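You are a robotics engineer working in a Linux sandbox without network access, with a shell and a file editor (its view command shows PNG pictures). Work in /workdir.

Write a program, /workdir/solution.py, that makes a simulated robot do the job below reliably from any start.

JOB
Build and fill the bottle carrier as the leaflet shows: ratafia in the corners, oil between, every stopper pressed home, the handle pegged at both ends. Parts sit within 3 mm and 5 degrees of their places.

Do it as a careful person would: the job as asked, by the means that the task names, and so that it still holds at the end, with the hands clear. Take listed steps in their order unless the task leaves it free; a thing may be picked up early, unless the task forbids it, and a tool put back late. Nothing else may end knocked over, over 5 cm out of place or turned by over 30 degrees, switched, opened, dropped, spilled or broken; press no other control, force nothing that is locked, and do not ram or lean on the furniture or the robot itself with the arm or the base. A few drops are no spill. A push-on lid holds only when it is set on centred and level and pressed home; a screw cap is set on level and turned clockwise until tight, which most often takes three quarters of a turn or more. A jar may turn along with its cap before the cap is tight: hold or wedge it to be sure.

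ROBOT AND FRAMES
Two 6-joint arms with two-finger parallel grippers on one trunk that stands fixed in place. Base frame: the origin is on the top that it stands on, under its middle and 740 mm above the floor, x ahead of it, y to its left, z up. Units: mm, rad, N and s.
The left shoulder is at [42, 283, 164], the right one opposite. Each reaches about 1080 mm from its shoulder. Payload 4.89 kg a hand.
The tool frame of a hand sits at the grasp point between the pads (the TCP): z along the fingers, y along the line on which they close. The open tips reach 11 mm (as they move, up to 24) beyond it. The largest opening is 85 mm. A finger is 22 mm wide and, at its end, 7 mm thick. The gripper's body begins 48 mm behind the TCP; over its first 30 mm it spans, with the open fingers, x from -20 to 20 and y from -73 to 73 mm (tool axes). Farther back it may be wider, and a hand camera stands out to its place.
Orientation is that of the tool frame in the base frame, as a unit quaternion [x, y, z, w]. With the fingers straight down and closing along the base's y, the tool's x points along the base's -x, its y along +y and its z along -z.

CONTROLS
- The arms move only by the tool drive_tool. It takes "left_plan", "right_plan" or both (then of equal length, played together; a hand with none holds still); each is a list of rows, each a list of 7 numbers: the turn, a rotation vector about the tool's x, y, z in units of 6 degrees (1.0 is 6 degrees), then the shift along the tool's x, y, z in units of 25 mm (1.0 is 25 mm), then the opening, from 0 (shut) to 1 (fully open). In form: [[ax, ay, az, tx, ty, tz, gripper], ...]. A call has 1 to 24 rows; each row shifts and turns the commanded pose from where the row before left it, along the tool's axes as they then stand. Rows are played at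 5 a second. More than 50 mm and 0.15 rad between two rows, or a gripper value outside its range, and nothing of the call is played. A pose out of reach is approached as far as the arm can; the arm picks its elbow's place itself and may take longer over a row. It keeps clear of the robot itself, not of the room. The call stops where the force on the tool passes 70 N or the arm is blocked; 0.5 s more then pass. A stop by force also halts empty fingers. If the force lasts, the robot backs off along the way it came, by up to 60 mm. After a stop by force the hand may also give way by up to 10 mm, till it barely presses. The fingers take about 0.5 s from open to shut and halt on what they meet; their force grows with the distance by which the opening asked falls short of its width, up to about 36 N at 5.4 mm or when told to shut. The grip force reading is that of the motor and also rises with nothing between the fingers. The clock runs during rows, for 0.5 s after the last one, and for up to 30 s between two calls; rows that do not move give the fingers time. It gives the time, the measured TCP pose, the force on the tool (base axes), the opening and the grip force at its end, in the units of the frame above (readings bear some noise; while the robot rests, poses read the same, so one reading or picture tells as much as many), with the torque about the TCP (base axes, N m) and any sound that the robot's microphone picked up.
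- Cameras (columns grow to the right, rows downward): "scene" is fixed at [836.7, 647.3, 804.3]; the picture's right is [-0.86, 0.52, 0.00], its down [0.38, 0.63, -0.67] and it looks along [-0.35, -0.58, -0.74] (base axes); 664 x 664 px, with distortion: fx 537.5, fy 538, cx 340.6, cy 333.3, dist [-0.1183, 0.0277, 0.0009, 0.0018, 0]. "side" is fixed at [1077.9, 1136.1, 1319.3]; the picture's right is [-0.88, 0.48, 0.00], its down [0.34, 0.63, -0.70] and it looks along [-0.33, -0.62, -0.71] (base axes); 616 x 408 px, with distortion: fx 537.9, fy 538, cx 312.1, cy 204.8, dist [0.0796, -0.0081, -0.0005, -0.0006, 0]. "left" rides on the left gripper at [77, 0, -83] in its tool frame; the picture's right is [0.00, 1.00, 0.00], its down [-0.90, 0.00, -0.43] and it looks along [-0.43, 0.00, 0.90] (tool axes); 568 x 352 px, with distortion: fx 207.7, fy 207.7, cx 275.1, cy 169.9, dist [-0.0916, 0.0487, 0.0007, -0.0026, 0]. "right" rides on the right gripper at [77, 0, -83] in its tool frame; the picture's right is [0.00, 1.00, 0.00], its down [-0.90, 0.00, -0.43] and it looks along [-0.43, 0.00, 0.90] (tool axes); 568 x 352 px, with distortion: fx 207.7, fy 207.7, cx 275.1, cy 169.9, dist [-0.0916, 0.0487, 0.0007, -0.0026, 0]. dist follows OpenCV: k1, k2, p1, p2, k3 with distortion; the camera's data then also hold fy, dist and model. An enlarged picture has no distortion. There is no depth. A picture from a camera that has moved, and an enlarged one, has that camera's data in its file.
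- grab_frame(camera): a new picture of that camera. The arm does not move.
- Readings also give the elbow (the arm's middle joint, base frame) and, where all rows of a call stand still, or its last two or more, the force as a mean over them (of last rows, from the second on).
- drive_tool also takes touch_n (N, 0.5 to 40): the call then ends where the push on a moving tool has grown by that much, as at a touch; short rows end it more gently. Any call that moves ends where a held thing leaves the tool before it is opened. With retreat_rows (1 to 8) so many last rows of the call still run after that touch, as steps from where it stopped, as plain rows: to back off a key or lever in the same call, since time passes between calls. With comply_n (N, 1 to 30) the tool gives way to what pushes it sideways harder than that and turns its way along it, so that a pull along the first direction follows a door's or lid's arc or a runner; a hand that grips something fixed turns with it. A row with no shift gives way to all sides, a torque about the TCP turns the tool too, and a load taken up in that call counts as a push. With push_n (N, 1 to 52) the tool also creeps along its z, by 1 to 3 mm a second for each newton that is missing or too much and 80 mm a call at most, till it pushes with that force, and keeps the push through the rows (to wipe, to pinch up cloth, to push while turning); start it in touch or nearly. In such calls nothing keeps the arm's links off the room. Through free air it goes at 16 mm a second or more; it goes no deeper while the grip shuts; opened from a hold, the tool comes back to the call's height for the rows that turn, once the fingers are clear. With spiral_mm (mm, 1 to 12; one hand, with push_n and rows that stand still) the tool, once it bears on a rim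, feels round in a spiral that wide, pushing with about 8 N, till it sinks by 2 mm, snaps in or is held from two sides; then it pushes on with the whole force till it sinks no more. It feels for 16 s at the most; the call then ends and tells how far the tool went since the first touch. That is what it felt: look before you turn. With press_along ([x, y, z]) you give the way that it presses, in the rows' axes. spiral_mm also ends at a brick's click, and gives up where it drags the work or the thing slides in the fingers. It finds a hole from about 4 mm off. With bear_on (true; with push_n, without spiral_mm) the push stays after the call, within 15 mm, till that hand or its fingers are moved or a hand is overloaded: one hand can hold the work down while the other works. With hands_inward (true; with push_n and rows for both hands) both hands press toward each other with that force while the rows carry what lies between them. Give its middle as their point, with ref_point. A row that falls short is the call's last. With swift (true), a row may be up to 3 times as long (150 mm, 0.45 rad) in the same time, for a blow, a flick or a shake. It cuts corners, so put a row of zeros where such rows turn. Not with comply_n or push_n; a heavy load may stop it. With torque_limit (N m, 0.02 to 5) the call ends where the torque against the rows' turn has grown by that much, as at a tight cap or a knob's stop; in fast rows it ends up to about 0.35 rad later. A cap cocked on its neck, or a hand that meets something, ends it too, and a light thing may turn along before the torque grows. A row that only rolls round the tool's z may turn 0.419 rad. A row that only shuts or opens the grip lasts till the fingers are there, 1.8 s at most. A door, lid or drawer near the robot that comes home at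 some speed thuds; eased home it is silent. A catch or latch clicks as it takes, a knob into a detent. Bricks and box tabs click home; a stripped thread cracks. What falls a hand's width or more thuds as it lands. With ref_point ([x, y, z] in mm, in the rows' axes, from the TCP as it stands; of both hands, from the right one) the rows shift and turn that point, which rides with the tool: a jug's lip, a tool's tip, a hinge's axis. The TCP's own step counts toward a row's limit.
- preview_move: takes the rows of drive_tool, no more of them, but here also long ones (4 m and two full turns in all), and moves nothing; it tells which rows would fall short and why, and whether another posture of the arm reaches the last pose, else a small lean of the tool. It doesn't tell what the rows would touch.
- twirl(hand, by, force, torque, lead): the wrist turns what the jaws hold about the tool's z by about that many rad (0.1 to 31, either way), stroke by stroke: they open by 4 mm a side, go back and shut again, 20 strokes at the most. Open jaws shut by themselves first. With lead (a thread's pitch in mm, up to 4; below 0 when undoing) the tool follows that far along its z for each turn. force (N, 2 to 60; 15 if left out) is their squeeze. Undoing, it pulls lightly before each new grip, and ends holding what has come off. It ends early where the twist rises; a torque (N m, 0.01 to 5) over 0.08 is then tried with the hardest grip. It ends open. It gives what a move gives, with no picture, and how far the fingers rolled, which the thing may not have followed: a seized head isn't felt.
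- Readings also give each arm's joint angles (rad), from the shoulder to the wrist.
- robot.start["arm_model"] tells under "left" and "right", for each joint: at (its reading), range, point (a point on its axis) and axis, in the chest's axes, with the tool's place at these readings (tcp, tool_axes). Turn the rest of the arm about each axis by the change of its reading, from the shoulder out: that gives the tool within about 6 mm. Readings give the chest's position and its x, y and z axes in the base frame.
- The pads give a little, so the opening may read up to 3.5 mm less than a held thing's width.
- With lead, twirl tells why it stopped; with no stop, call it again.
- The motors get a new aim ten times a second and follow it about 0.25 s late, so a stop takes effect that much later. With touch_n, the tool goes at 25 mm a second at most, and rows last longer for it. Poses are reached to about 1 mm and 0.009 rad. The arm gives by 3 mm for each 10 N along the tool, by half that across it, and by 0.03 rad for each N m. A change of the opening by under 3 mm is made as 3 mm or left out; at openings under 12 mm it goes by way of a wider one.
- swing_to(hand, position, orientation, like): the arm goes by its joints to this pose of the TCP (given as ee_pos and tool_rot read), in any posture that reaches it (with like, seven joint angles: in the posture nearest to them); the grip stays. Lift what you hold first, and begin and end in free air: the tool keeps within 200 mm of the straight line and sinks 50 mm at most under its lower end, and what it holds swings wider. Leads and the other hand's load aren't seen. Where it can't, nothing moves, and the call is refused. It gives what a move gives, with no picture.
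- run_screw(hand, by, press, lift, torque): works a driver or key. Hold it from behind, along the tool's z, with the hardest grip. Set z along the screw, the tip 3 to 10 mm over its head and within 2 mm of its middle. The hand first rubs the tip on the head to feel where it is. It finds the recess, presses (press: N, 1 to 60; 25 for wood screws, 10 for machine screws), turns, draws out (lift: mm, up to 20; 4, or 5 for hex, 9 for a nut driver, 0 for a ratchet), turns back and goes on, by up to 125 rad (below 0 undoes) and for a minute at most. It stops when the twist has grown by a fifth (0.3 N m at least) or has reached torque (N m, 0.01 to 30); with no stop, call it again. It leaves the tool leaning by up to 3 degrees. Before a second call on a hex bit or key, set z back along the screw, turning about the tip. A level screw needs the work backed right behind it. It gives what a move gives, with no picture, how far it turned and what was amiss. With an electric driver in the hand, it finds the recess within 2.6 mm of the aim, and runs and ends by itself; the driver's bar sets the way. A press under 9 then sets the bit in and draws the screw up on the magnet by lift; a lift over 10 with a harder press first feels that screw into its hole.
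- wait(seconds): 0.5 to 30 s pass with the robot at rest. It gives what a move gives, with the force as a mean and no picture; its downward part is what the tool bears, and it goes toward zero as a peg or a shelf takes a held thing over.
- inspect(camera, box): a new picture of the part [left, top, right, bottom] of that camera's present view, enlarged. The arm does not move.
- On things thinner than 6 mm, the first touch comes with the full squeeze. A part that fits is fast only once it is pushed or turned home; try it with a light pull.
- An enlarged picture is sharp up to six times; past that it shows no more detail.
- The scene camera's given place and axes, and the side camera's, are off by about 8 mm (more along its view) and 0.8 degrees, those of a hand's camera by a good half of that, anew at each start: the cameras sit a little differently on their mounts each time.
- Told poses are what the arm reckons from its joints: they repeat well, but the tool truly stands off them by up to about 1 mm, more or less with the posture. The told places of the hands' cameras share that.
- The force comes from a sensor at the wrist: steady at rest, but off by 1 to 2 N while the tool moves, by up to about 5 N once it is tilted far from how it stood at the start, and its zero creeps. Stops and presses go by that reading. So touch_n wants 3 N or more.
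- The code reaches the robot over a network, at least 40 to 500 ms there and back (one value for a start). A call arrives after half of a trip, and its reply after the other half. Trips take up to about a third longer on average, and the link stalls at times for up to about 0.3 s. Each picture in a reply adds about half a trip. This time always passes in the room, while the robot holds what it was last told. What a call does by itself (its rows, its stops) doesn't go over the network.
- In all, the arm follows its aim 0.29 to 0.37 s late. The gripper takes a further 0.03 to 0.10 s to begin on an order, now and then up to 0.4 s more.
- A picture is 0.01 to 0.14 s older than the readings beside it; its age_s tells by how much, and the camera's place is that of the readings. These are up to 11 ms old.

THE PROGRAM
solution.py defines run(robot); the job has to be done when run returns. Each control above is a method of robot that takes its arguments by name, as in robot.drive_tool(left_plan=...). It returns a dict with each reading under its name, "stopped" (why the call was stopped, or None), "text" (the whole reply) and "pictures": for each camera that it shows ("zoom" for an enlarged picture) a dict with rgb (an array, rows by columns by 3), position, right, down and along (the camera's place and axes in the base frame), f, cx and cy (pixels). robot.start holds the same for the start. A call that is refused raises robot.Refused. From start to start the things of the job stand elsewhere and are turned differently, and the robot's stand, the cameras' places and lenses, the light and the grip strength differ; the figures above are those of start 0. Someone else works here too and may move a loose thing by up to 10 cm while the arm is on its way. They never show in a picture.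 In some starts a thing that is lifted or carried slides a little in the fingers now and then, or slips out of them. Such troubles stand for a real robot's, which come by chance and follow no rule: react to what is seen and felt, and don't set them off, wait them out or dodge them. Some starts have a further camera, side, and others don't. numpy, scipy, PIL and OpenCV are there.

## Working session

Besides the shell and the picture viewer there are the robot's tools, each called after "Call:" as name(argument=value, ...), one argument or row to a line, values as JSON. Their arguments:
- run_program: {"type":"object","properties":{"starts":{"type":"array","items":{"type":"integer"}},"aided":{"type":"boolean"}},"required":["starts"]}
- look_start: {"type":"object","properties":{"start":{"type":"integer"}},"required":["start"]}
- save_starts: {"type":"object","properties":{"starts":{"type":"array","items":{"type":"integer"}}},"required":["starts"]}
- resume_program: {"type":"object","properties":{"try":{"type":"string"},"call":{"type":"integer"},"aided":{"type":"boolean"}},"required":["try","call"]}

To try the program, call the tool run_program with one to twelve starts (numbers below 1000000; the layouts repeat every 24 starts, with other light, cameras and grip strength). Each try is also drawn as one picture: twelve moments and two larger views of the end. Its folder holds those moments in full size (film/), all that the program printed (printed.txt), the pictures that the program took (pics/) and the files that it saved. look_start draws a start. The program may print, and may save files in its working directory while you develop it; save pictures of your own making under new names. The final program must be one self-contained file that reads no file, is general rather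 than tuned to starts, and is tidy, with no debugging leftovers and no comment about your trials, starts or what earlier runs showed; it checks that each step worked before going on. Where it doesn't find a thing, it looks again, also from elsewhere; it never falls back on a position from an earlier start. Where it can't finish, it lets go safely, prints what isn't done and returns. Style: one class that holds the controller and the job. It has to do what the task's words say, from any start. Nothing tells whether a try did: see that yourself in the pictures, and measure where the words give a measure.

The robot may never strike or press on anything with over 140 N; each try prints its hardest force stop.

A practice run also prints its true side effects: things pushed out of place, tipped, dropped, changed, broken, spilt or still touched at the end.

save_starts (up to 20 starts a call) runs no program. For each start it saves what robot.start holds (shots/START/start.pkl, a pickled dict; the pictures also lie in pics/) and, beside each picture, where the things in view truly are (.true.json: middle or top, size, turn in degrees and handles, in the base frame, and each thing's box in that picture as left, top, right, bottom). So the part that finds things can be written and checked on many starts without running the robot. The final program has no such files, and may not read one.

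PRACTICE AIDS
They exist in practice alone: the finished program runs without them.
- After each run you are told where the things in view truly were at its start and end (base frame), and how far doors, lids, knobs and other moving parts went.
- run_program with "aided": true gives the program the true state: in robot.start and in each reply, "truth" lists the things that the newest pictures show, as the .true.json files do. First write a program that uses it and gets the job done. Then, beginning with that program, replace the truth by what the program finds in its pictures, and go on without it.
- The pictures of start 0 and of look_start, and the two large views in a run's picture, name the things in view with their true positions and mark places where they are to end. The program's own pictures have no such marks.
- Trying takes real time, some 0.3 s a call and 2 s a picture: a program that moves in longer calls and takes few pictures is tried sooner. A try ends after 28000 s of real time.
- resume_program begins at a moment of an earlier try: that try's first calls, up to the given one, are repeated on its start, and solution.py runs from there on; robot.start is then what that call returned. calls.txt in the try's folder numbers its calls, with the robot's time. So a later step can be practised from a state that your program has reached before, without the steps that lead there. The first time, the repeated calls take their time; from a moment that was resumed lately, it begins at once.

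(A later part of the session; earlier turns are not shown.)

```bash
cd /workdir; cat dev/p2_parts.py
```

```text
# ---------------------------------------------------------------- the parts
# Each part's origin is under its middle; a peg's is in the middle of its head.

SIDES = (1, -1)
RIM, FLOOR, CELL = 58.0, 6.0, 53.0
SOCKET_FACE, SOCKET_FLOOR, HOLE_HEIGHT = 99.7, 12.0, 36.0
BOTTLE_HEIGHT, CORK_HEIGHT, SHANK = 125.0, 29.0, 14.0
HANDLE_HEIGHT, BAR_HEIGHT, BAR_RADIUS = 175.0, 163.0, 9.0
PIN_TIP = 30.0
UPRIGHT, ALONG_X = np.eye(4), turn(Y * np.pi / 2)

BRIGHT = (1.0, 0.0, 0.0)
REDDER = (0.7, -1.0, 0.0)


def shape(blocks, edges, tone=None):
    """Tone is the mix of red, green and blue in which the part stands out from what is behind it."""
    return Bag(blocks=blocks, edges=edges, tone=tone, skin=skin(blocks, 12))


def boxy(blocks, pitch, tone=None):
    return shape(blocks, edges_of(blocks, pitch), tone)


def carrier_shape():
    blocks = [block(-85, 85, -58.5, 58.5, 0, FLOOR)]
    for s in SIDES:
        blocks += [block(-85, 85, s * 50.5, s * 58.5, 0, RIM), block(s * 77, s * 85, -50.5, 50.5, 0, RIM),
                   block(s * 93.6, s * SOCKET_FACE, -18.4, 18.4, 0, RIM)]
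        blocks += [block(s * 85, s * 93.6, t * 11.4, t * 18.4, 0, RIM) for t in SIDES]
    edges = edges_of(blocks, 2.5)
    return shape(blocks, edges[edges[:, 2] > 10], BRIGHT)


def divider_shape(half_length, slots, slots_up):
    cuts = [-half_length] + [x + s * 2.9 for x in slots for s in (-1, 1)] + [half_length]
    whole, cut = ((0, 25), (25, 50)) if slots_up else ((25, 50), (0, 25))
    blocks = [block(-half_length, half_length, -2.5, 2.5, *whole)]
    return boxy(blocks + [block(a, b, -2.5, 2.5, *cut) for a, b in zip(cuts[::2], cuts[1::2])], 1.5)


def bottle_shape():
    profile = [(0, 0), (20, 0), (22.1, 2.5), (21.9, 70), (20.6, 78), (16.5, 87), (12.2, 94), (11, 99),
               (11, 117), (12.5, 118.5), (12.5, 124.3), (11.8, 125), (0, 125)]
    edges = np.vstack([lathe(profile, 3), moved(shift(z=123.9), ring(8.35))])
    return shape([drum(22, 0, 74), drum(18, 74, 90), drum(12.5, 90, BOTTLE_HEIGHT)], edges)


def cork_shape():
    profile = [(0, 0), (7.4, 0), (8.3, 4), (8.3, SHANK), (13.5, SHANK), (13.5, 27.5), (12.05, CORK_HEIGHT), (0, CORK_HEIGHT)]
    return shape([drum(8.3, 0, SHANK), drum(13.5, SHANK, 27.5)], lathe(profile, 2, sharp=(5, 6)))


def handle_shape():
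    legs = [block(s * 85.3, s * 93.3, -11, 11, 0, HANDLE_HEIGHT) for s in SIDES]
    bar = shift(z=BAR_HEIGHT) @ ALONG_X
    edges = np.vstack([edges_of(legs, 2.5), moved(bar, lathe([(BAR_RADIUS, -83), (BAR_RADIUS, 83)], 4))])
    return shape(legs + placed(bar, [drum(BAR_RADIUS, -85.3, 85.3)]), edges)


def peg_shape():
    """The head is a cube with bevelled edges; the pin points along x."""
    rows = [moved(ALONG_X, lathe([(3.5, 9.5), (3.5, PIN_TIP - 3), (2, PIN_TIP), (0, PIN_TIP)], 1, facets=32))]
    faces = [s * axis for axis in (X, Y, Z) for s in SIDES]
    for face, next_face in ((a, b) for a in faces for b in faces if a @ b == 0):
        middle, along = face * 9 + next_face * 7.5, np.cross(face, next_face) * 7.5
        rows.append(ridge(middle - along, middle + along, face, unit(face + next_face), 1, False))
    return shape([block(-9, 9, -9, 9, -9, 9)] + placed(ALONG_X, [drum(3.5, 9, PIN_TIP)]), np.vstack(rows))


def leaflet_shape():
    """The origin is in the middle of the sheet's foot; it faces along x."""
    slope, sheet = turn(Y * -30 * DEG), [block(-6, 0, -210, 210, 0, 302)]
    stand = [block(-215, -5, -210, 210, 0, 8), block(-150, -80, -170, 170, 0, 130)]
    return shape(placed(slope, sheet) + stand, moved(slope, edges_of(sheet, 5)), BRIGHT)


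SHAPES = {
    "carrier": carrier_shape(),
    "long divider": divider_shape(76.6, (-CELL / 2, CELL / 2), True),
    "short divider": divider_shape(50.1, (0,), False),
    "bottle": bottle_shape(),
    "cork": cork_shape(),
    "handle": handle_shape(),
    "peg": peg_shape(),
    "leaflet": leaflet_shape(),
    "rack": boxy([block(-46, 46, -23, 23, 0, 12), block(-41, 41, -10, 10, 12, 24)], 3),
    "tray": boxy([block(-24, 24, -24, 24, 0, 18)], 3),
    "stand": boxy([block(-105, 105, -32, 32, 0, 12)] + [block(s * 79, s * 100, -17, 17, 12, 30) for s in SIDES], 3),
}


MOUTH = Bag(blocks=[], tone=None, edges=np.vstack([moved(shift(z=BOTTLE_HEIGHT - 0.9), ring(8.4)),
                                                   moved(shift(z=BOTTLE_HEIGHT), ring(12.1))]))

# A peg's hole, about the place of the peg.
HOLE = Bag(blocks=[], tone=None, edges=moved(shift(x=9) @ inv(ALONG_X), ring(3.85)))


def seats():
    """The places in the carrier, in the leaflet's order."""
    cells = [(x, y) for x in (0, CELL, -CELL) for y in (CELL / 2, -CELL / 2)]
    places = [("long divider", flat(0, 0, 0, FLOOR))]
    places += [("short divider", flat(s * CELL / 2, 0, np.pi / 2, FLOOR)) for s in SIDES]
    places += [("bottle", flat(x, y, 0, FLOOR)) for x, y in cells]
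    places += [("cork", flat(x, y, 0, FLOOR + BOTTLE_HEIGHT - SHANK)) for x, y in cells]
    places += [("handle", flat(0, 0, 0, SOCKET_FLOOR))]
    places += [("peg", flat(s * (SOCKET_FACE + 9), 0, np.pi * (s > 0), HOLE_HEIGHT)) for s in SIDES]
    return [Bag(kind=kind, pose=pose, oil=kind == "bottle" and pose[0, 3] == 0, part=None, pressed=False)
            for kind, pose in places]


def handling(grasps, hover, lookout, entry, turns, loose, held):
    """How a part is taken and put.

    hover: the height of the last look before it is taken; lookout and entry: where it is held, off its
    place, for a look at the carrier and before it goes in; turns: in how many turns about z it fits
    there; loose and held: how far (mm, degrees) it may be from where it is expected, on the table and
    in the fingers.
    """
    scale = np.array([1, 1, 1, DEG, DEG, DEG])
    return Bag(grasps=grasps, hover=hover, lookout=lookout, entry=entry, loose=loose * scale, held=held * scale,
               turns=[turn(Z * 2 * np.pi * k / turns) for k in range(turns)])


def pinches(points, headings, thick, opening, leans=(0,), rolls=(0,), depth=0.0, floor=-np.inf, flaw=0.0, lying=UPRIGHT):
    """Grasps that put the tips of the shut fingers that deep beyond one of the points; angles in degrees.

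    Leaning fingers are raised until their lower corners are above the floor. The flaw counts against a grasp.
    All is given for the part at the pose lying.
    """
    return [Bag(pose=inv(lying) @ hand_pose((x, y, max(z, floor + 11 * abs(np.sin(lean * DEG)))), heading * DEG)
                @ turn(X * roll * DEG) @ turn(Y * -lean * DEG) @ shift(z=depth - tip_reach(thick)),
                thick=thick, opening=opening, flaw=flaw)
            for x, y, z in points for roll in rolls for lean in leans for heading in headings]


# ---------------------------------------------------------------- the robot

POST = [drum(54, 0, 50), drum(32, 50, 100), block(-115, 64, -30, 30, 82, 118)] + placed(
    shift(z=110) @ turn(Y * -15 * DEG), [block(-32, 32, -32, 32, 0, 700)])


def walls(table_front, window_behind):
    """The window wall with its sill and the side wall. The robot has the window in its back, or across the table."""
    blocks = [block(-500, -218, -900, 900, 0, 1200), block(-300, -117, -900, 900, 0, 300),
              block(-300, -107, -900, 900, 245, 305), block(-400, 900, -1100, -860, 0, 1200)]
    return placed(shift(np.clip(table_front - 703, -48, 0)) if window_behind else flat(618, 0, np.pi), blocks)


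def tip_reach(width):
    """How far the fingertips stand beyond the TCP."""
    return 24.3 - 57.15 + np.sqrt(57.15 ** 2 - (width / 2 - 6.5) ** 2)


def hand_blocks(width):
    h, t = width / 2, tip_reach(width)
    blocks = [block(-20, 20, -min(78, 63 + width / 5), min(78, 63 + width / 5), -97, min(-48, t - 72)),
              drum(38, -142, -97), block(-57, -30, -25, 25, -126, -80)]
    for s in SIDES:
        blocks += [block(-11, 11, s * h, s * (h + 7), t - 38, t),
                   block(-12.5, 12.5, s * (h + 7), s * (h + 12.5), t - 40, t - 7),
                   block(-15, 15, s * h, s * (h + 34), t - 56, t - 39),
                   block(-19.5, 19.5, s * h * 0.6, s * min(78, h + 44), t - 72, t - 56)]
    return blocks


CAMERA_BODY = [block(38, 98, -19, 19, -126, -81)]


def pad_shape():
    """The edges of the open pads, as their hand's camera sees them."""
    rows = []
    for s in SIDES:
        inner, outer = s * 42.75, s * 49.45
        rows += [ridge((x, y, -22), (x, y, 6), n1, n2, 0.8)
                 for x, y, n1, n2 in ((-11, inner, -s * Y, -X), (11, inner, -s * Y, X), (11, outer, X, s * Y))]
        rows += [ridge((11, s * 43.8, z), (11, s * 47.6, z), X, Z * np.sign(z), 0.25) for z in (7.95, -26.4)]
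        rows.append(ridge((-7, inner, 11.1), (7, inner, 11.1), -s * Y, Z, 0.4))
    return Bag(blocks=[], edges=np.vstack(rows), tone=None)


PADS = pad_shape()


def arm_spheres(model):
    """Spheres round an arm's links at the model's joint readings: link, middle and radius."""
    p, axis = np.array(model["point"], float), np.array(model["axis"], float)
    aside, tool_z = unit(p[1] - p[0]), np.array(model["tool_axes"][2], float)
    elbow, wrist = p[3] + aside * 131, p[6] - tool_z * 100
    bulge = p[1] + aside * 22 + unit(elbow - p[1]) * 53
    links = [(0, p[0] - Z * 120, p[0] + Z * 20, 66), (0, p[0], p[1] + aside * 20, 62), (1, bulge, bulge, 65), (1, p[1], elbow, 53),
             (3, elbow + aside * 10, p[3], 58), (3, p[3], p[4], 65), (4, p[4] - aside * 20, p[5], 48),
             (4, p[5] - unit(wrist - p[5]) * 20, wrist, 48), (5, wrist - tool_z * 20, p[6], 44)]
    rows = [np.r_[link, a + (b - a) * t, radius] for link, a, b, radius in links
            for t in np.linspace(0, 1, int(np.linalg.norm(b - a) / 30) + 2)]
    return np.array(rows)


HAND_SPHERES = np.array([[0, 0, -110, 48], [70, 0, -100, 36], [0, 45, -65, 38], [0, -45, -65, 38],
                         [0, 30, -10, 32], [0, -30, -10, 32]], float)


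def link_poses(arm, angles):
    """How each link has moved from where the model has it."""
    poses, pose = [], np.eye(4)
    for point, axis, angle in zip(arm.points, arm.axes, angles - arm.at):
        joint = turn(axis * angle)
        joint[:3, 3] = point - joint[:3, :3] @ point
        pose = pose @ joint
        poses.append(pose)
    return np.array(poses)


def follow(arm, angles, goal, unwind=False):
    """The joint angles near the given ones that put the tool at the goal, or None."""
    for _ in range(30 if unwind else 8):
        poses = link_poses(arm, angles)
        tool = poses[-1] @ arm.tool
        error = np.r_[goal[:3, 3] - tool[:3, 3], 200 * cv2.Rodrigues(goal[:3, :3] @ tool[:3, :3].T)[0].ravel()]
        if np.linalg.norm(error) < 1.0:
            angles = np.r_[angles[:-1], wrap(angles[-1])] if unwind else angles
            inside = (angles >= arm.range[:, 0] + 0.05) & (angles <= arm.range[:, 1] - 0.05)
            return angles if np.all(inside | ~arm.axes.any(axis=1)) else None
        axes = (poses[:, :3, :3] @ arm.axes[..., None])[..., 0]
        points = (poses[:, :3, :3] @ arm.points[..., None])[..., 0] + poses[:, :3, 3]
        slope = np.c_[np.cross(axes, tool[:3, 3] - points), 200 * axes].T
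        step = slope.T @ np.linalg.solve(slope @ slope.T + 25 * np.eye(6), error)
        angles = angles + step / max(1.0, abs(step[:-1]).max() / 0.4)
    return None


def line(start, goal, pace=45.0, swing=0.13, laps=0, ease=False):
    """Poses on the straight way to the goal, one for each row; laps picks the way round."""
    spin = wrap(heading_of(goal) - heading_of(start)) + 2 * np.pi * laps
    rest = step_of(inv(start) @ turn(Z * -spin) @ goal)[3:]
    way = goal[:3, 3] - start[:3, 3]
    count = max(1, int(np.ceil(max(np.linalg.norm(way) / pace, (abs(spin) + np.linalg.norm(rest)) / swing))))
    speeds = np.r_[0.25, 0.6, np.ones(count - 1), 0.5, 0.15] if ease else np.ones(count)
    poses = []
    for t in np.cumsum(speeds) / speeds.sum():
        pose = turn(Z * spin * t) @ start @ turn(rest * t)
        pose[:3, 3] = start[:3, 3] + way * t
        poses.append(pose)
    return poses


def board_pinches(places, flaw=0.0):
    return (pinches([(x, 0, 27) for x in places], BOTH_WAYS, 5, 22, flaw=flaw)
            + pinches([(x, 0, 33) for x in places], BOTH_WAYS, 5, 22, (15, -15, 28, -28, 40, -40), flaw=flaw))


BOTH_WAYS = (0, 180)
HANDLING = {
    "carrier": handling(pinches([(0, s * 54.5, 36) for s in SIDES], BOTH_WAYS, 8, 26), 150, None, None, 1,
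                        (8, 8, 0, 0, 0, 4), (6, 2, 6, 3, 3, 2)),
    "long divider": handling(board_pinches([0]) + board_pinches((49, -49), 25), 90, Z * 74, Z * 74, 2,
                             (8, 8, 0, 2, 0, 5), (9, 0.7, 9, 0, 8, 0.7)),
    "short divider": handling(board_pinches((24, -24)), 70, Z * 74, Z * 74, 2,
                              (8, 8, 0, 2, 0, 5), (9, 0.7, 9, 0, 8, 0.7)),
    "bottle": handling(pinches([(0, 0, 121)], range(0, 360, 30), 25, 42, (0, 22, -25, -45), depth=21), 70, Z * 143, Z * 143, 12,
                       (8, 8, 0, 0, 0, 0), (6, 0.7, 8, 1, 6, 0)),
    "cork": handling(pinches([(0, 0, 16.5)], range(0, 360, 20), 27, 38, (0, 22, -22, -40), floor=14), 70, Z * 50, Z * 50, 12,
                     (8, 8, 0, 0, 0, 0), (5, 0.7, 4, 0, 6, 0)),
    "handle": handling(pinches([(0, 0, BAR_HEIGHT)], BOTH_WAYS, 18, 50, (0, 18, -18, 33, -33), (0, 22, -22, 42, -42), 15), 90,
                       Z * 150, Z * 68, 2, (12, 12, 0, 7, 0, 5), (9, 0.7, 6, 6, 5, 1)),
    "peg": handling(pinches([(-4, 0, -3)], [0], 18, 32, [24]), 60, X * -50 + Z * 130, X * -36, 1,
                    (8, 8, 0, 0, 0, 25), (0, 0.7, 5, 0, 10, 2)),
}


def fallen_board_pinches(place):
    """Across a divider that lies flat, or on the faces of one that stands on its head."""
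    flat_ways = [shift(0, s * 25, 2.5) @ turn(X * s * np.pi / 2) for s in SIDES]
    across = [grasp for lying in flat_ways for grasp in
              pinches([(0, 0, 0)], BOTH_WAYS, 50, 64, (32, -32, -45, -56), floor=0.3, lying=lying)]
    return across + pinches([(s * place, 0, 18) for s in SIDES], BOTH_WAYS, 5, 22, (135, -135))


def shifting(grasps, *rests):
    """Grasps that serve to move a part, though not to put it in, and the ways in which it may be laid down."""
    return Bag(grasps=grasps, rests=rests)


SHIFTING = {
    "long divider": shifting(fallen_board_pinches(49), ALONG_X, inv(ALONG_X)),
    "short divider": shifting(fallen_board_pinches(24), ALONG_X, inv(ALONG_X)),
    "bottle": shifting(HANDLING["bottle"].grasps, UPRIGHT),
    "cork": shifting(pinches([(0, 0, 21.5)], range(0, 360, 60), 27, 38, (55, -55, 90, -90, 148, -148), depth=1),
                     UPRIGHT, ALONG_X, inv(ALONG_X)),
    "handle": shifting(HANDLING["handle"].grasps
                       + pinches([(s * 89.3, 0, 105) for s in SIDES], (90, 270), 8, 26, (38, -38, 52, -52), depth=3, flaw=30),
                       UPRIGHT),
    "peg": shifting(pinches([(0, 0, -3)], BOTH_WAYS, 18, 32, (0, 20, -20, 35, -35, -50), floor=-7.5)
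                    + pinches([(10.5, 0, -4)], (90, 270), 39, 51, (0, 20, -20, 33, -33, -45), floor=-7.5), UPRIGHT),
}


def way_out(part, tool):
    """The direction in which the fingers leave a part at that pose: up, but between the pads if it lies askew."""
    return unit(Z - tool[:3, 1] * tool[2, 1]) if askew(part) else Z
```

```bash
cd /workdir; for d in runs/0[34]*_start*; do n=$(grep -c "slipped out" $d/log.txt 2>/dev/null); if [ "$n" != "0" ] && [ -n "$n" ]; then echo "== $d"; grep "slipped out" $d/log.txt | cut -c1-120; fi; done; echo; grep -B14 "slipped out" runs/047_start144/log.txt | cut -c1-260
```

```text
== runs/036_start72
 204.5 #82 PRINT Trouble: the short divider slipped out of the fingers
== runs/037_start35
 337.1 #120 PRINT Trouble: the bottle slipped out of the fingers
== runs/039_start45
 394.3 #146 PRINT Trouble: the bottle slipped out of the fingers
== runs/047_start144
 650.8 #292 PRINT Trouble: the bottle slipped out of the fingers
== runs/047_start159
 313.3 #109 PRINT Trouble: the short divider slipped out of the fingers
1595.8 #599 PRINT Trouble: the handle slipped out of the fingers
== runs/047_start66
 456.6 #170 PRINT Trouble: the bottle slipped out of the fingers
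== runs/047_start67
 374.3 #151 PRINT Trouble: the bottle slipped out of the fingers
== runs/047_start68
 850.0 #312 PRINT Trouble: the bottle slipped out of the fingers
2217.9 #719 PRINT Trouble: the peg slipped out of the fingers

 626.2 #280   drive right {'touch_n': 6} w None -> 24.9 (442.0 -50.0 130.0|150.0 t0.3) F [0.0 0.1 -2.1] stopped in row 14 (right hand): TO 
 626.2 #280   slide_in True short 0.48
 627.7 #281   drive right {} w 38 -> 38.1 (442.0 -50.0 130.1|150.0 t0.3) F [-0.1 0.0 -0.1]  
 630.2 #283   fit64 carrier [70] sh 0.86 n 345 d [0.2 0.5 0.0] [0.0 0.0 -0.0] (436.2 8.9 0.0|119.9 t0.0)
 630.2 #284   fit65 other [71] sh 0.92 n 88 d [0.4 -0.3 0.0] [0.0 0.0 0.0] (440.6 -49.9 6.0|0.0 t0.0)
 630.2 #284 CHECK
 630.2 #284 PICK right bottle (525.9 220.7 0.0|0.0 t0.0) heading 90 tilt 22 cpu 117
 635.5 #285   drive right {} w 42 -> 42.0 (442.1 -50.0 199.8|150.0 t0.3) F [-0.5 0.2 -1.2]  
 640.7 #287   fit66 bottle [72] sh 0.78 n 160 d [-1.2 0.7 0.0] [0.0 0.0 0.0] (524.6 221.4 0.0|0.0 t0.0)
 642.8 #288   settle  [-0.02 0.47 0.04] [-0.16 0.02 0.03]
 645.0 #289   drive right {'touch_n': 6} w None -> 42.0 (525.1 220.3 124.3|-89.8 t22.2) F [-0.4 0.3 -1.2]  
 645.0 #289   settle  [0.17 0.47 0.50] [-0.13 0.17 0.19]
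 646.5 #290   drive right {} w 0 -> 24.9 (525.1 220.2 124.4|-89.9 t22.1) F [-1.0 -0.1 -1.3]  
 648.6 #291 CHECK
 650.8 #292 PRINT Trouble: the bottle slipped out of the fingers
```

```bash
cd /workdir; cat dev/x_dev.py | head -120; ls runs/047_start144 | head -20
```

```text
# ================================================================ development logging
import zlib as _zl, base64 as _b64, pickle as _pk, time as _tm, traceback as _tb, os as _os
_J = Bag(job=None, n=0, fits=[], views={}, checks={})
def _P(p): return '(%.1f %.1f %.1f|%.1f t%.1f)' % (*p[:3, 3], yaw_of(p) / DEG, tilt_of(p) / DEG)
def _F(v, n=1): return '[' + ' '.join('%.*f' % (n, x) for x in v) + ']'
_LOG = open('log.txt', 'w')
def _say(*a): print('%6.1f #%d' % (_J.job.read['t'], _J.n), *a, file=_LOG, flush=True)
_print = print
def print(*a, **k):
    if not k: _say('PRINT', *a)
    if 'could not go on' in str(a): _say('  WHY', [l for l in _J.job.read['text'].split('\n') if not l.startswith(('t:', 'chest'))])
    _print(*a, **k)
class _Robot:
    def __init__(s, r): s.r = r; s.start = r.start; s.Refused = r.Refused
    def __getattr__(s, k):
        def f(**kw):
            _J.n += 1
            return getattr(s.r, k)(**kw)
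        return f
_fit = fit
def fit(part, guess, views, span, pivot=(0, 0, 0), blockers=(), budget=2500):
    r = _fit(part, guess, views, span, pivot, blockers, budget)
    if budget not in (600, 800) and part is not PADS and _J.job.carrier is not None:
        name = ([k for k in SHAPES if SHAPES[k] is part] + ['other'])[0]
        d = step_of(shift(*-np.array(pivot, float)) @ inv(guess) @ r.pose @ shift(*pivot))
        _say('  fit%d %s %s sh %.2f n %d d' % (len(_J.fits), name, [v.id for v in views], r.share, r.count), _F(d[:3]), _F(d[3:] / DEG), _P(r.pose))
        _J.fits.append(dict(kind=name, guess=guess, pose=r.pose, span=span, pivot=pivot, blockers=list(blockers), views=[(v.id, v.pose) for v in views]))
    return r
def _wrap(name, before=None, after=None):
    old = getattr(CarrierJob, name)
    def new(s, *a, **k):
        try:
            if before: before(s, *a, **k)
        except Exception as e: _say('LOGERR', name, e)
        r = old(s, *a, **k)
        try:
            if after: after(s, r, *a, **k)
        except Exception as e: _say('LOGERR', name, e)
        return r
    setattr(CarrierJob, name, new)
def _snap(s, v, *a):
    v.id = len(_J.views)
    _J.views[v.id] = dict(jpg=cv2.imencode('.jpg', v.rgb, [1, 97])[1], f=v.f, centre=v.centre, hand=v.hand, tool=v.tool, blockers=list(v.blockers), mount=s.mount[v.hand], call=_J.n)
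_wrap('snap', after=_snap)
_wrap('drive', after=lambda s, r, h, p, width=None, **o: (r or o or width is not None) and _say('  drive', h, o, 'w', width, '->', s.width(h), _P(s.tool(h)), 'F', _F(s.force(h)), (r or '').replace('the force on the tool changed by as much as was asked; the commanded pose now lies on the row', 'TOUCH')[:(34 if r and 'as much as' in r else 200)], ''))
_wrap('drive', after=lambda s, r, *a, **k: [_say('  EXTRA', k, s.read[k]) for k in s.read if k not in _KNOWN and not any(w in k for w in ('mean force', 'joints allow', 'stopped in row'))])
_KNOWN = {'t', 'text', 'stopped', 'pictures', 'chest position', 'chest axes', 'truth'} | {h + '_' + k for h in HANDS for k in ('ee_pos', 'tool_rot', 'force', 'torque', 'width', 'grasp_force', 'joint angles', 'elbow')}
def _state(j): return _pk.dumps({k: ({h: {a: (np.zeros(b.shape, 'u1') if a == 'rgb' else b) for a, b in v[h].items()} for h in HANDS} if k == 'lens' else v) for k, v in vars(j).items() if k not in ('robot', 'skins', 'read', 'lift_hands', 'survey', 'work')})
def _check(s, *a): _J.checks[_J.n] = _zl.compress(_state(s)); _say('CHECK')
_wrap('fill', before=_check)
_wrap('make_room', before=_check)
_wrap('lift_hands', before=_check)
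_wrap('pick', after=_check)
_wrap('drive', after=lambda s, r, h, *a, **k: getattr(_J, 'g', None) is not None and _J.e.append(_F(step_of(inv(s.tool(h)) @ _J.g)[:3], 1)))
_wrap('settle', before=lambda s, h, g, *a: vars(_J).update(n0=_J.n, g=g, e=[]), after=lambda s, r, h, g, *a: _say('  settle', ''.join(_J.e[:-1]), _F(step_of(inv(s.tool(h)) @ g)[:3], 2), _F(step_of(inv(s.tool(h)) @ g)[3:] / DEG, 2)))
_wrap('pick', before=lambda s, o: _say('PICK', o.hand, o.thing.kind, _P(o.thing.pose), 'heading %.0f tilt %.0f' % (heading_of(o.lifted) / DEG, tilt_of(o.lifted) / DEG), 'cpu %.0f' % _tm.process_time()))
_wrap('spiral', after=lambda s, r, h, *a: _say('  SPIRAL', _P(s.tool(h)), [l for l in s.read['text'].split('\n') if not l.startswith(('left_', 'right_', 't:', 'chest'))]))
_wrap('set_down', before=lambda s, h, p: _say('SETDOWN', h, _P(p)))
_wrap('watch', after=lambda s, r, h, *a: _say('  watch', r, _P(s.tool(s.other(h)))))
_wrap('slide_in', after=lambda s, r, h, t, b, *a, **k: _say('  slide_in', r, 'short %.2f' % s.short_of(h, t, b)))
_wrap('take_stock', after=lambda s, r, *a: _say('STOCK', r, ' '.join(t.kind[:6] + _P(t.pose) for t in s.things if t.where == 'table' or t.kind in ('carrier', 'leaflet'))))
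_trace = trace
def trace(kind, views, table, known, cloud):
    r = _trace(kind, views, table, known, cloud)
    _say('TRACE fit%d' % len(_J.fits), kind, [v.id for v in views], 'cloud', len(cloud), _F(cloud.mean(0)), '->', _P(r.pose), 'zz %.2f sh %.2f merit %.2f n %d' % (r.pose[2, 2], r.share, r.merit, r.count), 'low %.1f' % apply(r.pose, SHAPES[kind].skin)[:, 2].min())
    _J.fits.append(dict(kind=kind, guess=r.pose, pose=r.pose, span=np.zeros(6), pivot=np.zeros(3), blockers=list(known), views=[(v.id, v.pose) for v in views], cloud=cloud))
    return r
_wrap('survey', after=_check)
def run(robot):
    if '_RESUME' in globals():
        j = _J.job = CarrierJob.__new__(CarrierJob)
        vars(j).update(_pk.loads(_zl.decompress(_b64.b64decode(_RESUME[1]))), robot=_Robot(robot), skins={}, read=robot.start)
        _J.n = _RESUME[0]
        for old, new in zip(j.seats, seats()): old.pose = new.pose
        vars(j).setdefault('upset', set())
        if '_patch' in globals(): _patch(j)
        _skip = set() if '_SURVEY' in globals() else {'lift_hands', 'survey'}
        for name in list(_skip):
            setattr(j, name, lambda name=name: delattr(j, name))
    else:
        j = _J.job = CarrierJob(_Robot(robot))
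    try:
        j.work()
    except Exception:
        _say(_tb.format_exc()); _print(_tb.format_exc()[-500:])
    _pk.dump(dict(checks=_J.checks, fits=_J.fits, views=_J.views, things=j.things, mount=j.mount, table=j.table, job={k: v for k, v in vars(j).items() if k not in ('robot', 'skins', 'lift_hands', 'survey', 'work', 'clear_part')}), open('dev.pkl', 'wb'))
calls.txt
dev.pkl
film
film.png
log.txt
pics
printed.txt
solution.py
```

```bash
cd /workdir; for x in 036_start72 037_start35 039_start45 047_start144 047_start159 047_start66 047_start67 047_start68; do echo "== $x"; for n in $(grep "slipped out" runs/$x/log.txt | sed 's/.*#\([0-9]*\) PRINT.*/\1/'); do grep -B7 "#$n PRINT" runs/$x/log.txt | grep -E "PICK|drive|CHECK|PRINT|fit" | cut -c1-170; awk -v n=$n '($1+0)>=n-1 && ($1+0)<=n+1' runs/$x/calls.txt | cut -c1-330; echo; done; done
```

```text
== 036_start72
 186.7 #74   drive right {} w 22 -> 21.8 (455.8 -10.5 127.7|-60.2 t0.1) F [-0.3 -0.3 0.3]  
 193.6 #77   fit11 short divider [27] sh 0.89 n 196 d [0.3 -0.0 0.0] [0.1 0.0 0.1] (448.3 -208.5 12.0|70.9 t0.1)
 198.0 #79   drive right {'touch_n': 6} w None -> 21.8 (440.7 -231.4 63.3|-109.3 t0.0) F [-0.2 -0.8 0.6]  
 199.6 #80   drive right {} w 0 -> 4.8 (440.7 -231.4 63.3|-109.3 t0.0) F [-0.4 -1.1 2.9]  
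 201.8 #81 CHECK
 204.5 #82 PRINT Trouble: the short divider slipped out of the fingers
81 201.8 s drive_tool
82 204.5 s drive_tool
83 206.5 s drive_tool

== 037_start35
 308.0 #111 PICK right bottle (608.5 -246.8 0.0|0.0 t0.0) heading -0 tilt 0 cpu 75
 318.9 #113   drive right {} w 42 -> 42.1 (455.6 -49.2 126.9|-176.4 t0.6) F [-0.5 0.3 -1.4]  
 324.6 #115   fit27 bottle [39] sh 0.86 n 175 d [0.1 0.1 0.0] [0.0 0.0 0.0] (608.5 -246.7 0.0|0.0 t0.0)
 332.7 #118   drive right {'touch_n': 6} w None -> 42.1 (608.8 -246.5 124.1|179.9 t0.3) F [-0.5 0.6 0.5]  
 334.7 #119   drive right {} w 0 -> 25.0 (608.7 -246.6 124.1|179.9 t0.3) F [-1.0 0.0 0.5]  
 337.1 #120 PRINT Trouble: the bottle slipped out of the fingers
119 334.7 s drive_tool
120 337.1 s drive_tool
121 340.2 s drive_tool

== 039_start45
 354.6 #130 PICK left bottle (489.1 189.6 0.0|0.0 t0.0) heading -0 tilt 0 cpu 56
 366.7 #132   drive left {} w 42 -> 42.0 (409.7 256.2 510.3|-179.8 t0.3) F [0.4 -0.1 -0.2]  
 372.0 #134   fit33 bottle [44] sh 0.70 n 142 d [-0.4 -1.3 0.0] [0.0 0.0 0.0] (488.7 188.3 0.0|0.0 t0.0)
 383.8 #140   drive left {'touch_n': 6} w None -> 42.0 (488.2 188.1 124.3|179.7 t0.3) F [0.5 -0.3 0.4]  
 392.5 #145   drive left {} w 0 -> 23.5 (488.7 188.2 124.3|-179.8 t0.3) F [0.2 -1.0 1.0]  
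 394.3 #146 PRINT Trouble: the bottle slipped out of the fingers
145 392.5 s drive_tool
146 394.3 s drive_tool
147 397.1 s drive_tool

== 047_start144
 635.5 #285   drive right {} w 42 -> 42.0 (442.1 -50.0 199.8|150.0 t0.3) F [-0.5 0.2 -1.2]  
 640.7 #287   fit66 bottle [72] sh 0.78 n 160 d [-1.2 0.7 0.0] [0.0 0.0 0.0] (524.6 221.4 0.0|0.0 t0.0)
 645.0 #289   drive right {'touch_n': 6} w None -> 42.0 (525.1 220.3 124.3|-89.8 t22.2) F [-0.4 0.3 -1.2]  
 646.5 #290   drive right {} w 0 -> 24.9 (525.1 220.2 124.4|-89.9 t22.1) F [-1.0 -0.1 -1.3]  
 648.6 #291 CHECK
 650.8 #292 PRINT Trouble: the bottle slipped out of the fingers
291 648.6 s drive_tool
292 650.8 s drive_tool
293 652.6 s drive_tool

== 047_start159
 285.4 #100 PICK left short divider (287.7 204.2 12.0|107.7 t0.0) heading -72 tilt 0 cpu 58
 297.9 #103   drive left {} w 22 -> 21.9 (208.9 -1.4 130.6|90.0 t0.7) F [-1.0 -0.5 -0.6]  
 304.0 #105   fit11 short divider [39] sh 0.94 n 174 d [0.1 -0.9 0.0] [-0.2 -0.0 0.2] (288.5 204.6 12.0|107.9 t0.2)
 309.3 #107   drive left {'touch_n': 6} w None -> 21.9 (296.1 181.4 62.7|107.7 t0.2) F [-0.9 0.3 -0.4]  
 311.0 #108   drive left {} w 0 -> 4.8 (296.1 181.4 62.7|107.7 t0.1) F [-0.3 0.3 0.3]  
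 313.3 #109 PRINT Trouble: the short divider slipped out of the fingers
108 311.0 s drive_tool
109 313.3 s drive_tool
110 316.9 s drive_tool

1578.7 #592   drive right {} w 50 -> 50.4 (409.8 -256.1 509.8|180.0 t0.2) F [-0.3 0.4 0.2]  
1581.9 #594   fit96 handle [155] sh 0.80 n 136 d [-0.2 6.7 -0.0] [2.4 0.0 -0.2] (275.0 -431.7 12.0|166.7 t2.4)
1587.3 #596   drive right {'touch_n': 6} w None -> 50.4 (277.5 -421.8 183.1|166.7 t24.4) F [-0.7 2.5 1.2]  
1589.1 #597   drive right {} w 0 -> 17.7 (277.5 -421.8 183.2|166.7 t24.4) F [-0.5 2.3 1.4]  
1591.5 #598 CHECK
1595.8 #599 PRINT Trouble: the handle slipped out of the fingers
598 1591.5 s drive_tool
599 1595.8 s drive_tool
600 1599.2 s drive_tool

== 047_start66
 426.1 #161 PICK right bottle (653.1 -174.5 0.0|0.0 t0.0) heading -0 tilt 0 cpu 76
 443.1 #164   drive right {} w 42 -> 41.7 (409.5 -257.2 509.4|-179.9 t0.3) F [0.0 -0.6 -0.4]  
 447.4 #166   fit39 bottle [49] sh 0.78 n 160 d [-1.5 -0.6 0.0] [0.0 0.0 0.0] (651.6 -175.1 0.0|0.0 t0.0)
 452.4 #168   drive right {'touch_n': 6} w None -> 41.7 (652.3 -175.0 123.3|-179.9 t0.3) F [-0.3 -0.3 0.2]  
 454.2 #169   drive right {} w 0 -> 24.6 (652.2 -175.0 123.6|-179.9 t0.3) F [-0.5 -0.4 0.6]  
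 456.6 #170 PRINT Trouble: the bottle slipped out of the fingers
169 454.2 s drive_tool
170 456.6 s drive_tool
171 459.4 s drive_tool

== 047_start67
 350.7 #143 PICK left bottle (485.2 188.3 0.0|0.0 t0.0) heading -0 tilt 0 cpu 81
 362.1 #145   drive left {} w 42 -> 42.5 (509.6 20.2 286.6|75.1 t29.9) F [1.6 1.0 -0.8]  
 367.1 #147   fit28 bottle [52] sh 0.83 n 170 d [0.0 0.3 0.0] [0.0 0.0 0.0] (485.3 188.6 0.0|0.0 t0.0)
 371.2 #149   drive left {'touch_n': 6} w None -> 42.5 (485.4 188.7 123.9|-179.9 t0.2) F [0.5 0.9 0.0]  
 372.7 #150   drive left {} w 0 -> 24.4 (485.3 188.7 124.1|-179.9 t0.2) F [0.6 1.0 0.7]  
 374.3 #151 PRINT Trouble: the bottle slipped out of the fingers
150 372.7 s drive_tool
151 374.3 s drive_tool
152 376.8 s drive_tool

== 047_start68
 829.5 #305 PICK right bottle (572.8 198.3 0.0|0.0 t0.0) heading 30 tilt 0 cpu 110
 836.2 #306   drive right {} w 42 -> 42.5 (391.2 -64.6 200.6|-122.5 t0.4) F [-0.3 1.0 -0.9]  
 841.2 #308   fit74 bottle [83] sh 0.79 n 161 d [0.3 0.6 0.0] [0.0 0.0 0.0] (573.1 198.9 0.0|0.0 t0.0)
 846.3 #310   drive right {'touch_n': 6} w None -> 42.5 (573.3 198.6 123.5|-149.8 t0.2) F [0.7 0.4 0.4]  
 848.0 #311   drive right {} w 0 -> 24.0 (573.4 198.5 123.8|-150.2 t0.1) F [0.4 0.9 1.6]  
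 850.0 #312 PRINT Trouble: the bottle slipped out of the fingers
311 848.0 s drive_tool
312 850.0 s drive_tool
313 852.8 s drive_tool

2203.5 #713   fit152 peg [159] sh 0.94 n 130 d [-0.0 -0.6 0.0] [0.0 0.0 -0.3] (641.7 33.0 9.0|-102.1 t0.0)
2208.6 #715   drive right {'touch_n': 6} w None -> 50.8 (638.8 22.1 27.1|168.1 t0.3) F [1.1 0.8 0.3]  
2212.3 #717   drive right {} w 0 -> 38.7 (639.4 22.9 28.6|167.8 t0.1) F [0.8 -0.1 2.6]  
2214.7 #718 CHECK
2217.9 #719 PRINT Trouble: the peg slipped out of the fingers
718 2214.7 s drive_tool
719 2217.9 s drive_tool
720 2221.9 s drive_tool
```

```bash
cd /workdir; cat runs/047_start144/printed.txt | tail; ls runs/047_start144/film runs/047_start144/pics | head -40; grep -A6 "#292 PRINT" runs/047_start144/log.txt | cut -c1-400
```

```text
Trouble: the bottle slipped out of the fingers
Trouble: no bottle was found within reach
Trouble: no bottle was found within reach
Trouble: no bottle was found within reach
Not done: bottle not in place; cork not in place; cork not in place; cork not in place; cork not in place; cork not in place; cork not in place; handle not in place; peg not in place; peg not in place
runs/047_start144/film:
00_0s.png
01_43s.png
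02_96s.png
03_142s.png
04_200s.png
05_250s.png
06_350s.png
07_439s.png
08_613s.png
09_844s.png
10_941s.png
11_1053s.png

runs/047_start144/pics:
000_left.json
000_left.png
000_right.json
000_right.png
000_scene.json
000_scene.png
000_side.json
000_side.png
004_zoom.json
004_zoom.png
005_zoom.json
005_zoom.png
007_zoom.json
007_zoom.png
008_zoom.json
008_zoom.png
011_zoom.json
011_zoom.png
012_zoom.json
012_zoom.png
015_zoom.json
015_zoom.png
017_zoom.json
017_zoom.png
020_zoom.json
 650.8 #292 PRINT Trouble: the bottle slipped out of the fingers
 650.8 #292 CHECK
 661.5 #295   drive left {} w 85.0 -> 85.1 (428.9 264.6 429.4|-60.0 t0.3) F [0.9 1.0 0.8]  
 666.4 #297   drive left {} w 85.0 -> 85.1 (428.9 264.4 429.9|-179.7 t0.2) F [0.4 0.3 0.3]  
 671.1 #299   drive left {} w 85.0 -> 85.1 (429.0 264.3 429.4|60.1 t0.1) F [0.3 0.8 -0.2]  
 674.5 #301   drive left {} w 85.0 -> 85.1 (439.7 129.9 429.9|1.1 t0.2) F [1.2 0.5 0.0]  
 679.2 #303   drive left {} w 85.0 -> 85.1 (439.7 130.1 429.5|120.2 t0.5) F [0.8 0.7 0.8]  
```

View /workdir/runs/047_start144/film.png

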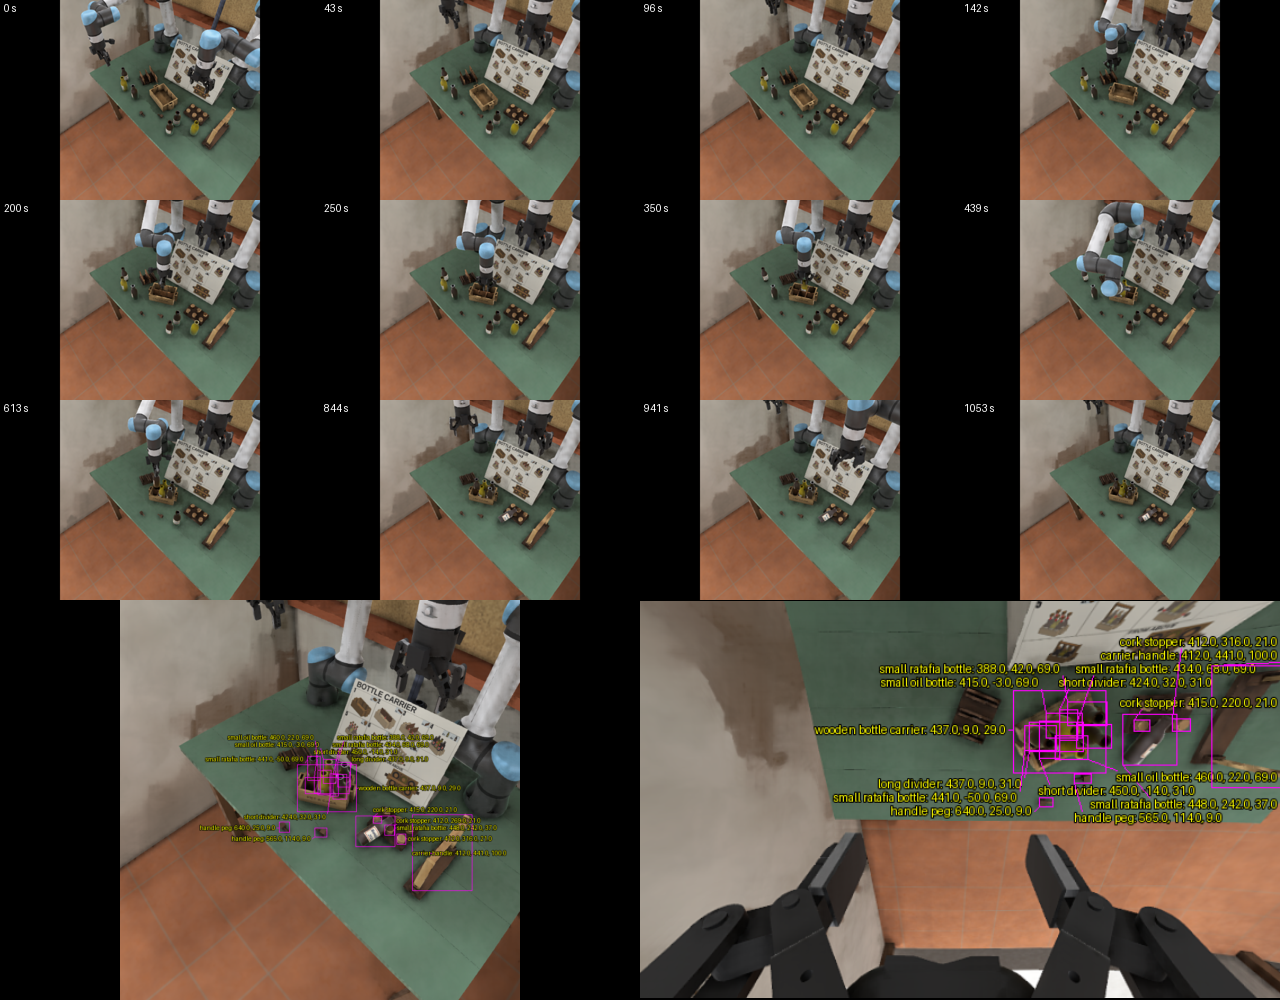

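```bash
cd /workdir; grep -E "fit[0-9]+ carrier" runs/047_start97/log.txt | tail -22 | cut -c1-170; echo; grep -B8 -m1 "carrier is not where" runs/047_start68/log.txt | cut -c1-170; echo; awk '/PICK right handle/{f=1} f' runs/047_start68/log.txt | grep -v "drive.*w 85" | head -120 | cut -c1-200
```

```text
 386.5 #139   fit28 carrier [42] sh 0.95 n 461 d [0.5 -1.0 0.8] [0.0 -0.0 0.0] (516.8 -69.5 0.8|44.9 t0.0)
 440.5 #157   fit32 carrier [44] sh 0.92 n 466 d [-0.4 -1.0 0.0] [0.0 0.0 0.1] (516.1 -70.1 0.0|45.1 t0.0)
 467.3 #170   fit35 carrier [46] sh 0.92 n 474 d [-0.1 0.1 0.0] [0.0 0.0 -0.0] (516.0 -70.1 0.0|45.1 t0.0)
 482.7 #179   fit37 carrier [48] sh 0.89 n 462 d [-0.0 0.0 0.0] [0.0 0.0 -0.0] (516.0 -70.1 0.0|45.1 t0.0)
 510.7 #190   fit40 carrier [51] sh 0.96 n 349 d [0.1 0.0 0.0] [0.0 0.0 -0.0] (516.0 -70.0 0.0|45.0 t0.0)
 532.1 #200   fit43 carrier [53] sh 0.95 n 404 d [-0.1 0.3 0.0] [0.0 0.0 -0.1] (515.8 -69.9 0.0|45.0 t0.0)
 572.9 #214   fit46 carrier [56] sh 0.82 n 340 d [0.7 -0.7 0.0] [0.0 0.0 0.0] (516.7 -69.9 0.0|45.0 t0.0)
 592.7 #223   fit49 carrier [58] sh 0.79 n 360 d [-0.1 0.1 0.0] [0.0 0.0 0.0] (516.6 -70.0 0.0|45.0 t0.0)
 609.6 #233   fit51 carrier [60] sh 0.81 n 373 d [-0.1 0.5 0.0] [0.0 0.0 -0.0] (516.2 -69.7 0.0|45.0 t0.0)
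 646.0 #246   fit54 carrier [63] sh 0.97 n 417 d [-0.7 0.5 0.0] [0.0 0.0 0.1] (515.3 -69.9 0.0|45.1 t0.0)
 667.5 #256   fit57 carrier [65] sh 0.95 n 416 d [0.2 -0.0 0.0] [0.0 0.0 -0.1] (515.4 -69.8 0.0|45.0 t0.0)
 689.9 #269   fit59 carrier [67] sh 0.97 n 429 d [-0.1 0.1 0.0] [0.0 0.0 0.1] (515.3 -69.8 0.0|45.1 t0.0)
 716.0 #280   fit62 carrier [70] sh 0.89 n 338 d [-0.1 -0.9 0.0] [0.0 0.0 0.1] (516.0 -70.5 0.0|45.2 t0.0)
 741.4 #292   fit65 carrier [72] sh 0.78 n 287 d [-0.2 0.1 0.0] [0.0 0.0 -0.0] (515.7 -70.5 0.0|45.1 t0.0)
 772.5 #304   fit68 carrier [75] sh 1.00 n 14 d [0.1 -0.3 0.0] [0.0 0.0 -0.1] (516.0 -70.7 0.0|45.0 t0.0)
 772.5 #304   fit69 carrier [75] sh 1.00 n 14 d [0.1 -0.3 -0.0] [0.0 0.0 -0.1] (516.0 -70.7 -0.0|45.0 t0.0)
 859.0 #335   fit70 carrier [88] sh 1.00 n 17 d [-0.7 -0.7 0.0] [0.0 0.0 -0.3] (516.7 -71.6 0.0|44.7 t0.0)
 859.0 #335   fit71 carrier [88] sh 1.00 n 17 d [-0.7 -0.7 0.0] [0.0 0.0 -0.3] (516.7 -71.6 0.0|44.7 t0.0)
1061.0 #410   fit74 carrier [115] sh 1.00 n 16 d [-0.3 0.2 0.0] [0.0 0.0 -0.3] (516.3 -70.9 0.0|44.7 t0.0)
1061.0 #410   fit75 carrier [115] sh 1.00 n 16 d [-0.3 0.2 0.0] [0.0 0.0 -0.3] (516.3 -70.9 0.0|44.7 t0.0)
1265.3 #483   fit78 carrier [142] sh 1.00 n 19 d [-0.6 0.2 0.0] [0.0 0.0 -0.4] (516.0 -70.8 0.0|44.6 t0.0)
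1265.3 #483   fit79 carrier [142] sh 1.00 n 18 d [-0.8 0.1 0.0] [0.0 0.0 -0.5] (516.0 -71.0 0.0|44.5 t0.0)

 223.1 #75   EXTRA the right tool went since the first touch [0.1, 0.2, -9.3]
 223.1 #75   SPIRAL (433.6 -17.8 80.8|-87.8 t3.0) ["right joints allow a turn about the tool's z of: [4.014, -1.92]", 'the right tool went since the first touch: [0.1, 0.
 240.2 #76   drive right {'push_n': 8, 'spiral_mm': 3, 'press_along': [0.052342860344989764, -0.0004142759077545681, 0.9986290869719232]} w None -> 4.8 (433.8 -15.2 81.1|
 240.2 #76   EXTRA the right tool went since the first touch [0.0, 2.7, 0.2]
 240.2 #76   SPIRAL (433.8 -15.2 81.1|-87.3 t3.0) ["right joints allow a turn about the tool's z of: [4.014, -1.92]", 'the right tool went since the first touch: [0.0, 2.
 242.8 #77   slide_in False short 56.50
 244.7 #79   fit11 carrier [27] sh 0.36 n 124 d [2.5 6.0 0.0] [0.0 0.0 -3.3] (426.9 -16.9 0.0|87.2 t0.0)
 244.7 #79   fit12 carrier [27] sh 0.37 n 128 d [2.5 4.9 0.4] [0.0 0.0 -3.4] (427.9 -16.9 0.4|87.1 t0.0)
 244.7 #79 PRINT Trouble: the carrier is not where it should be
```

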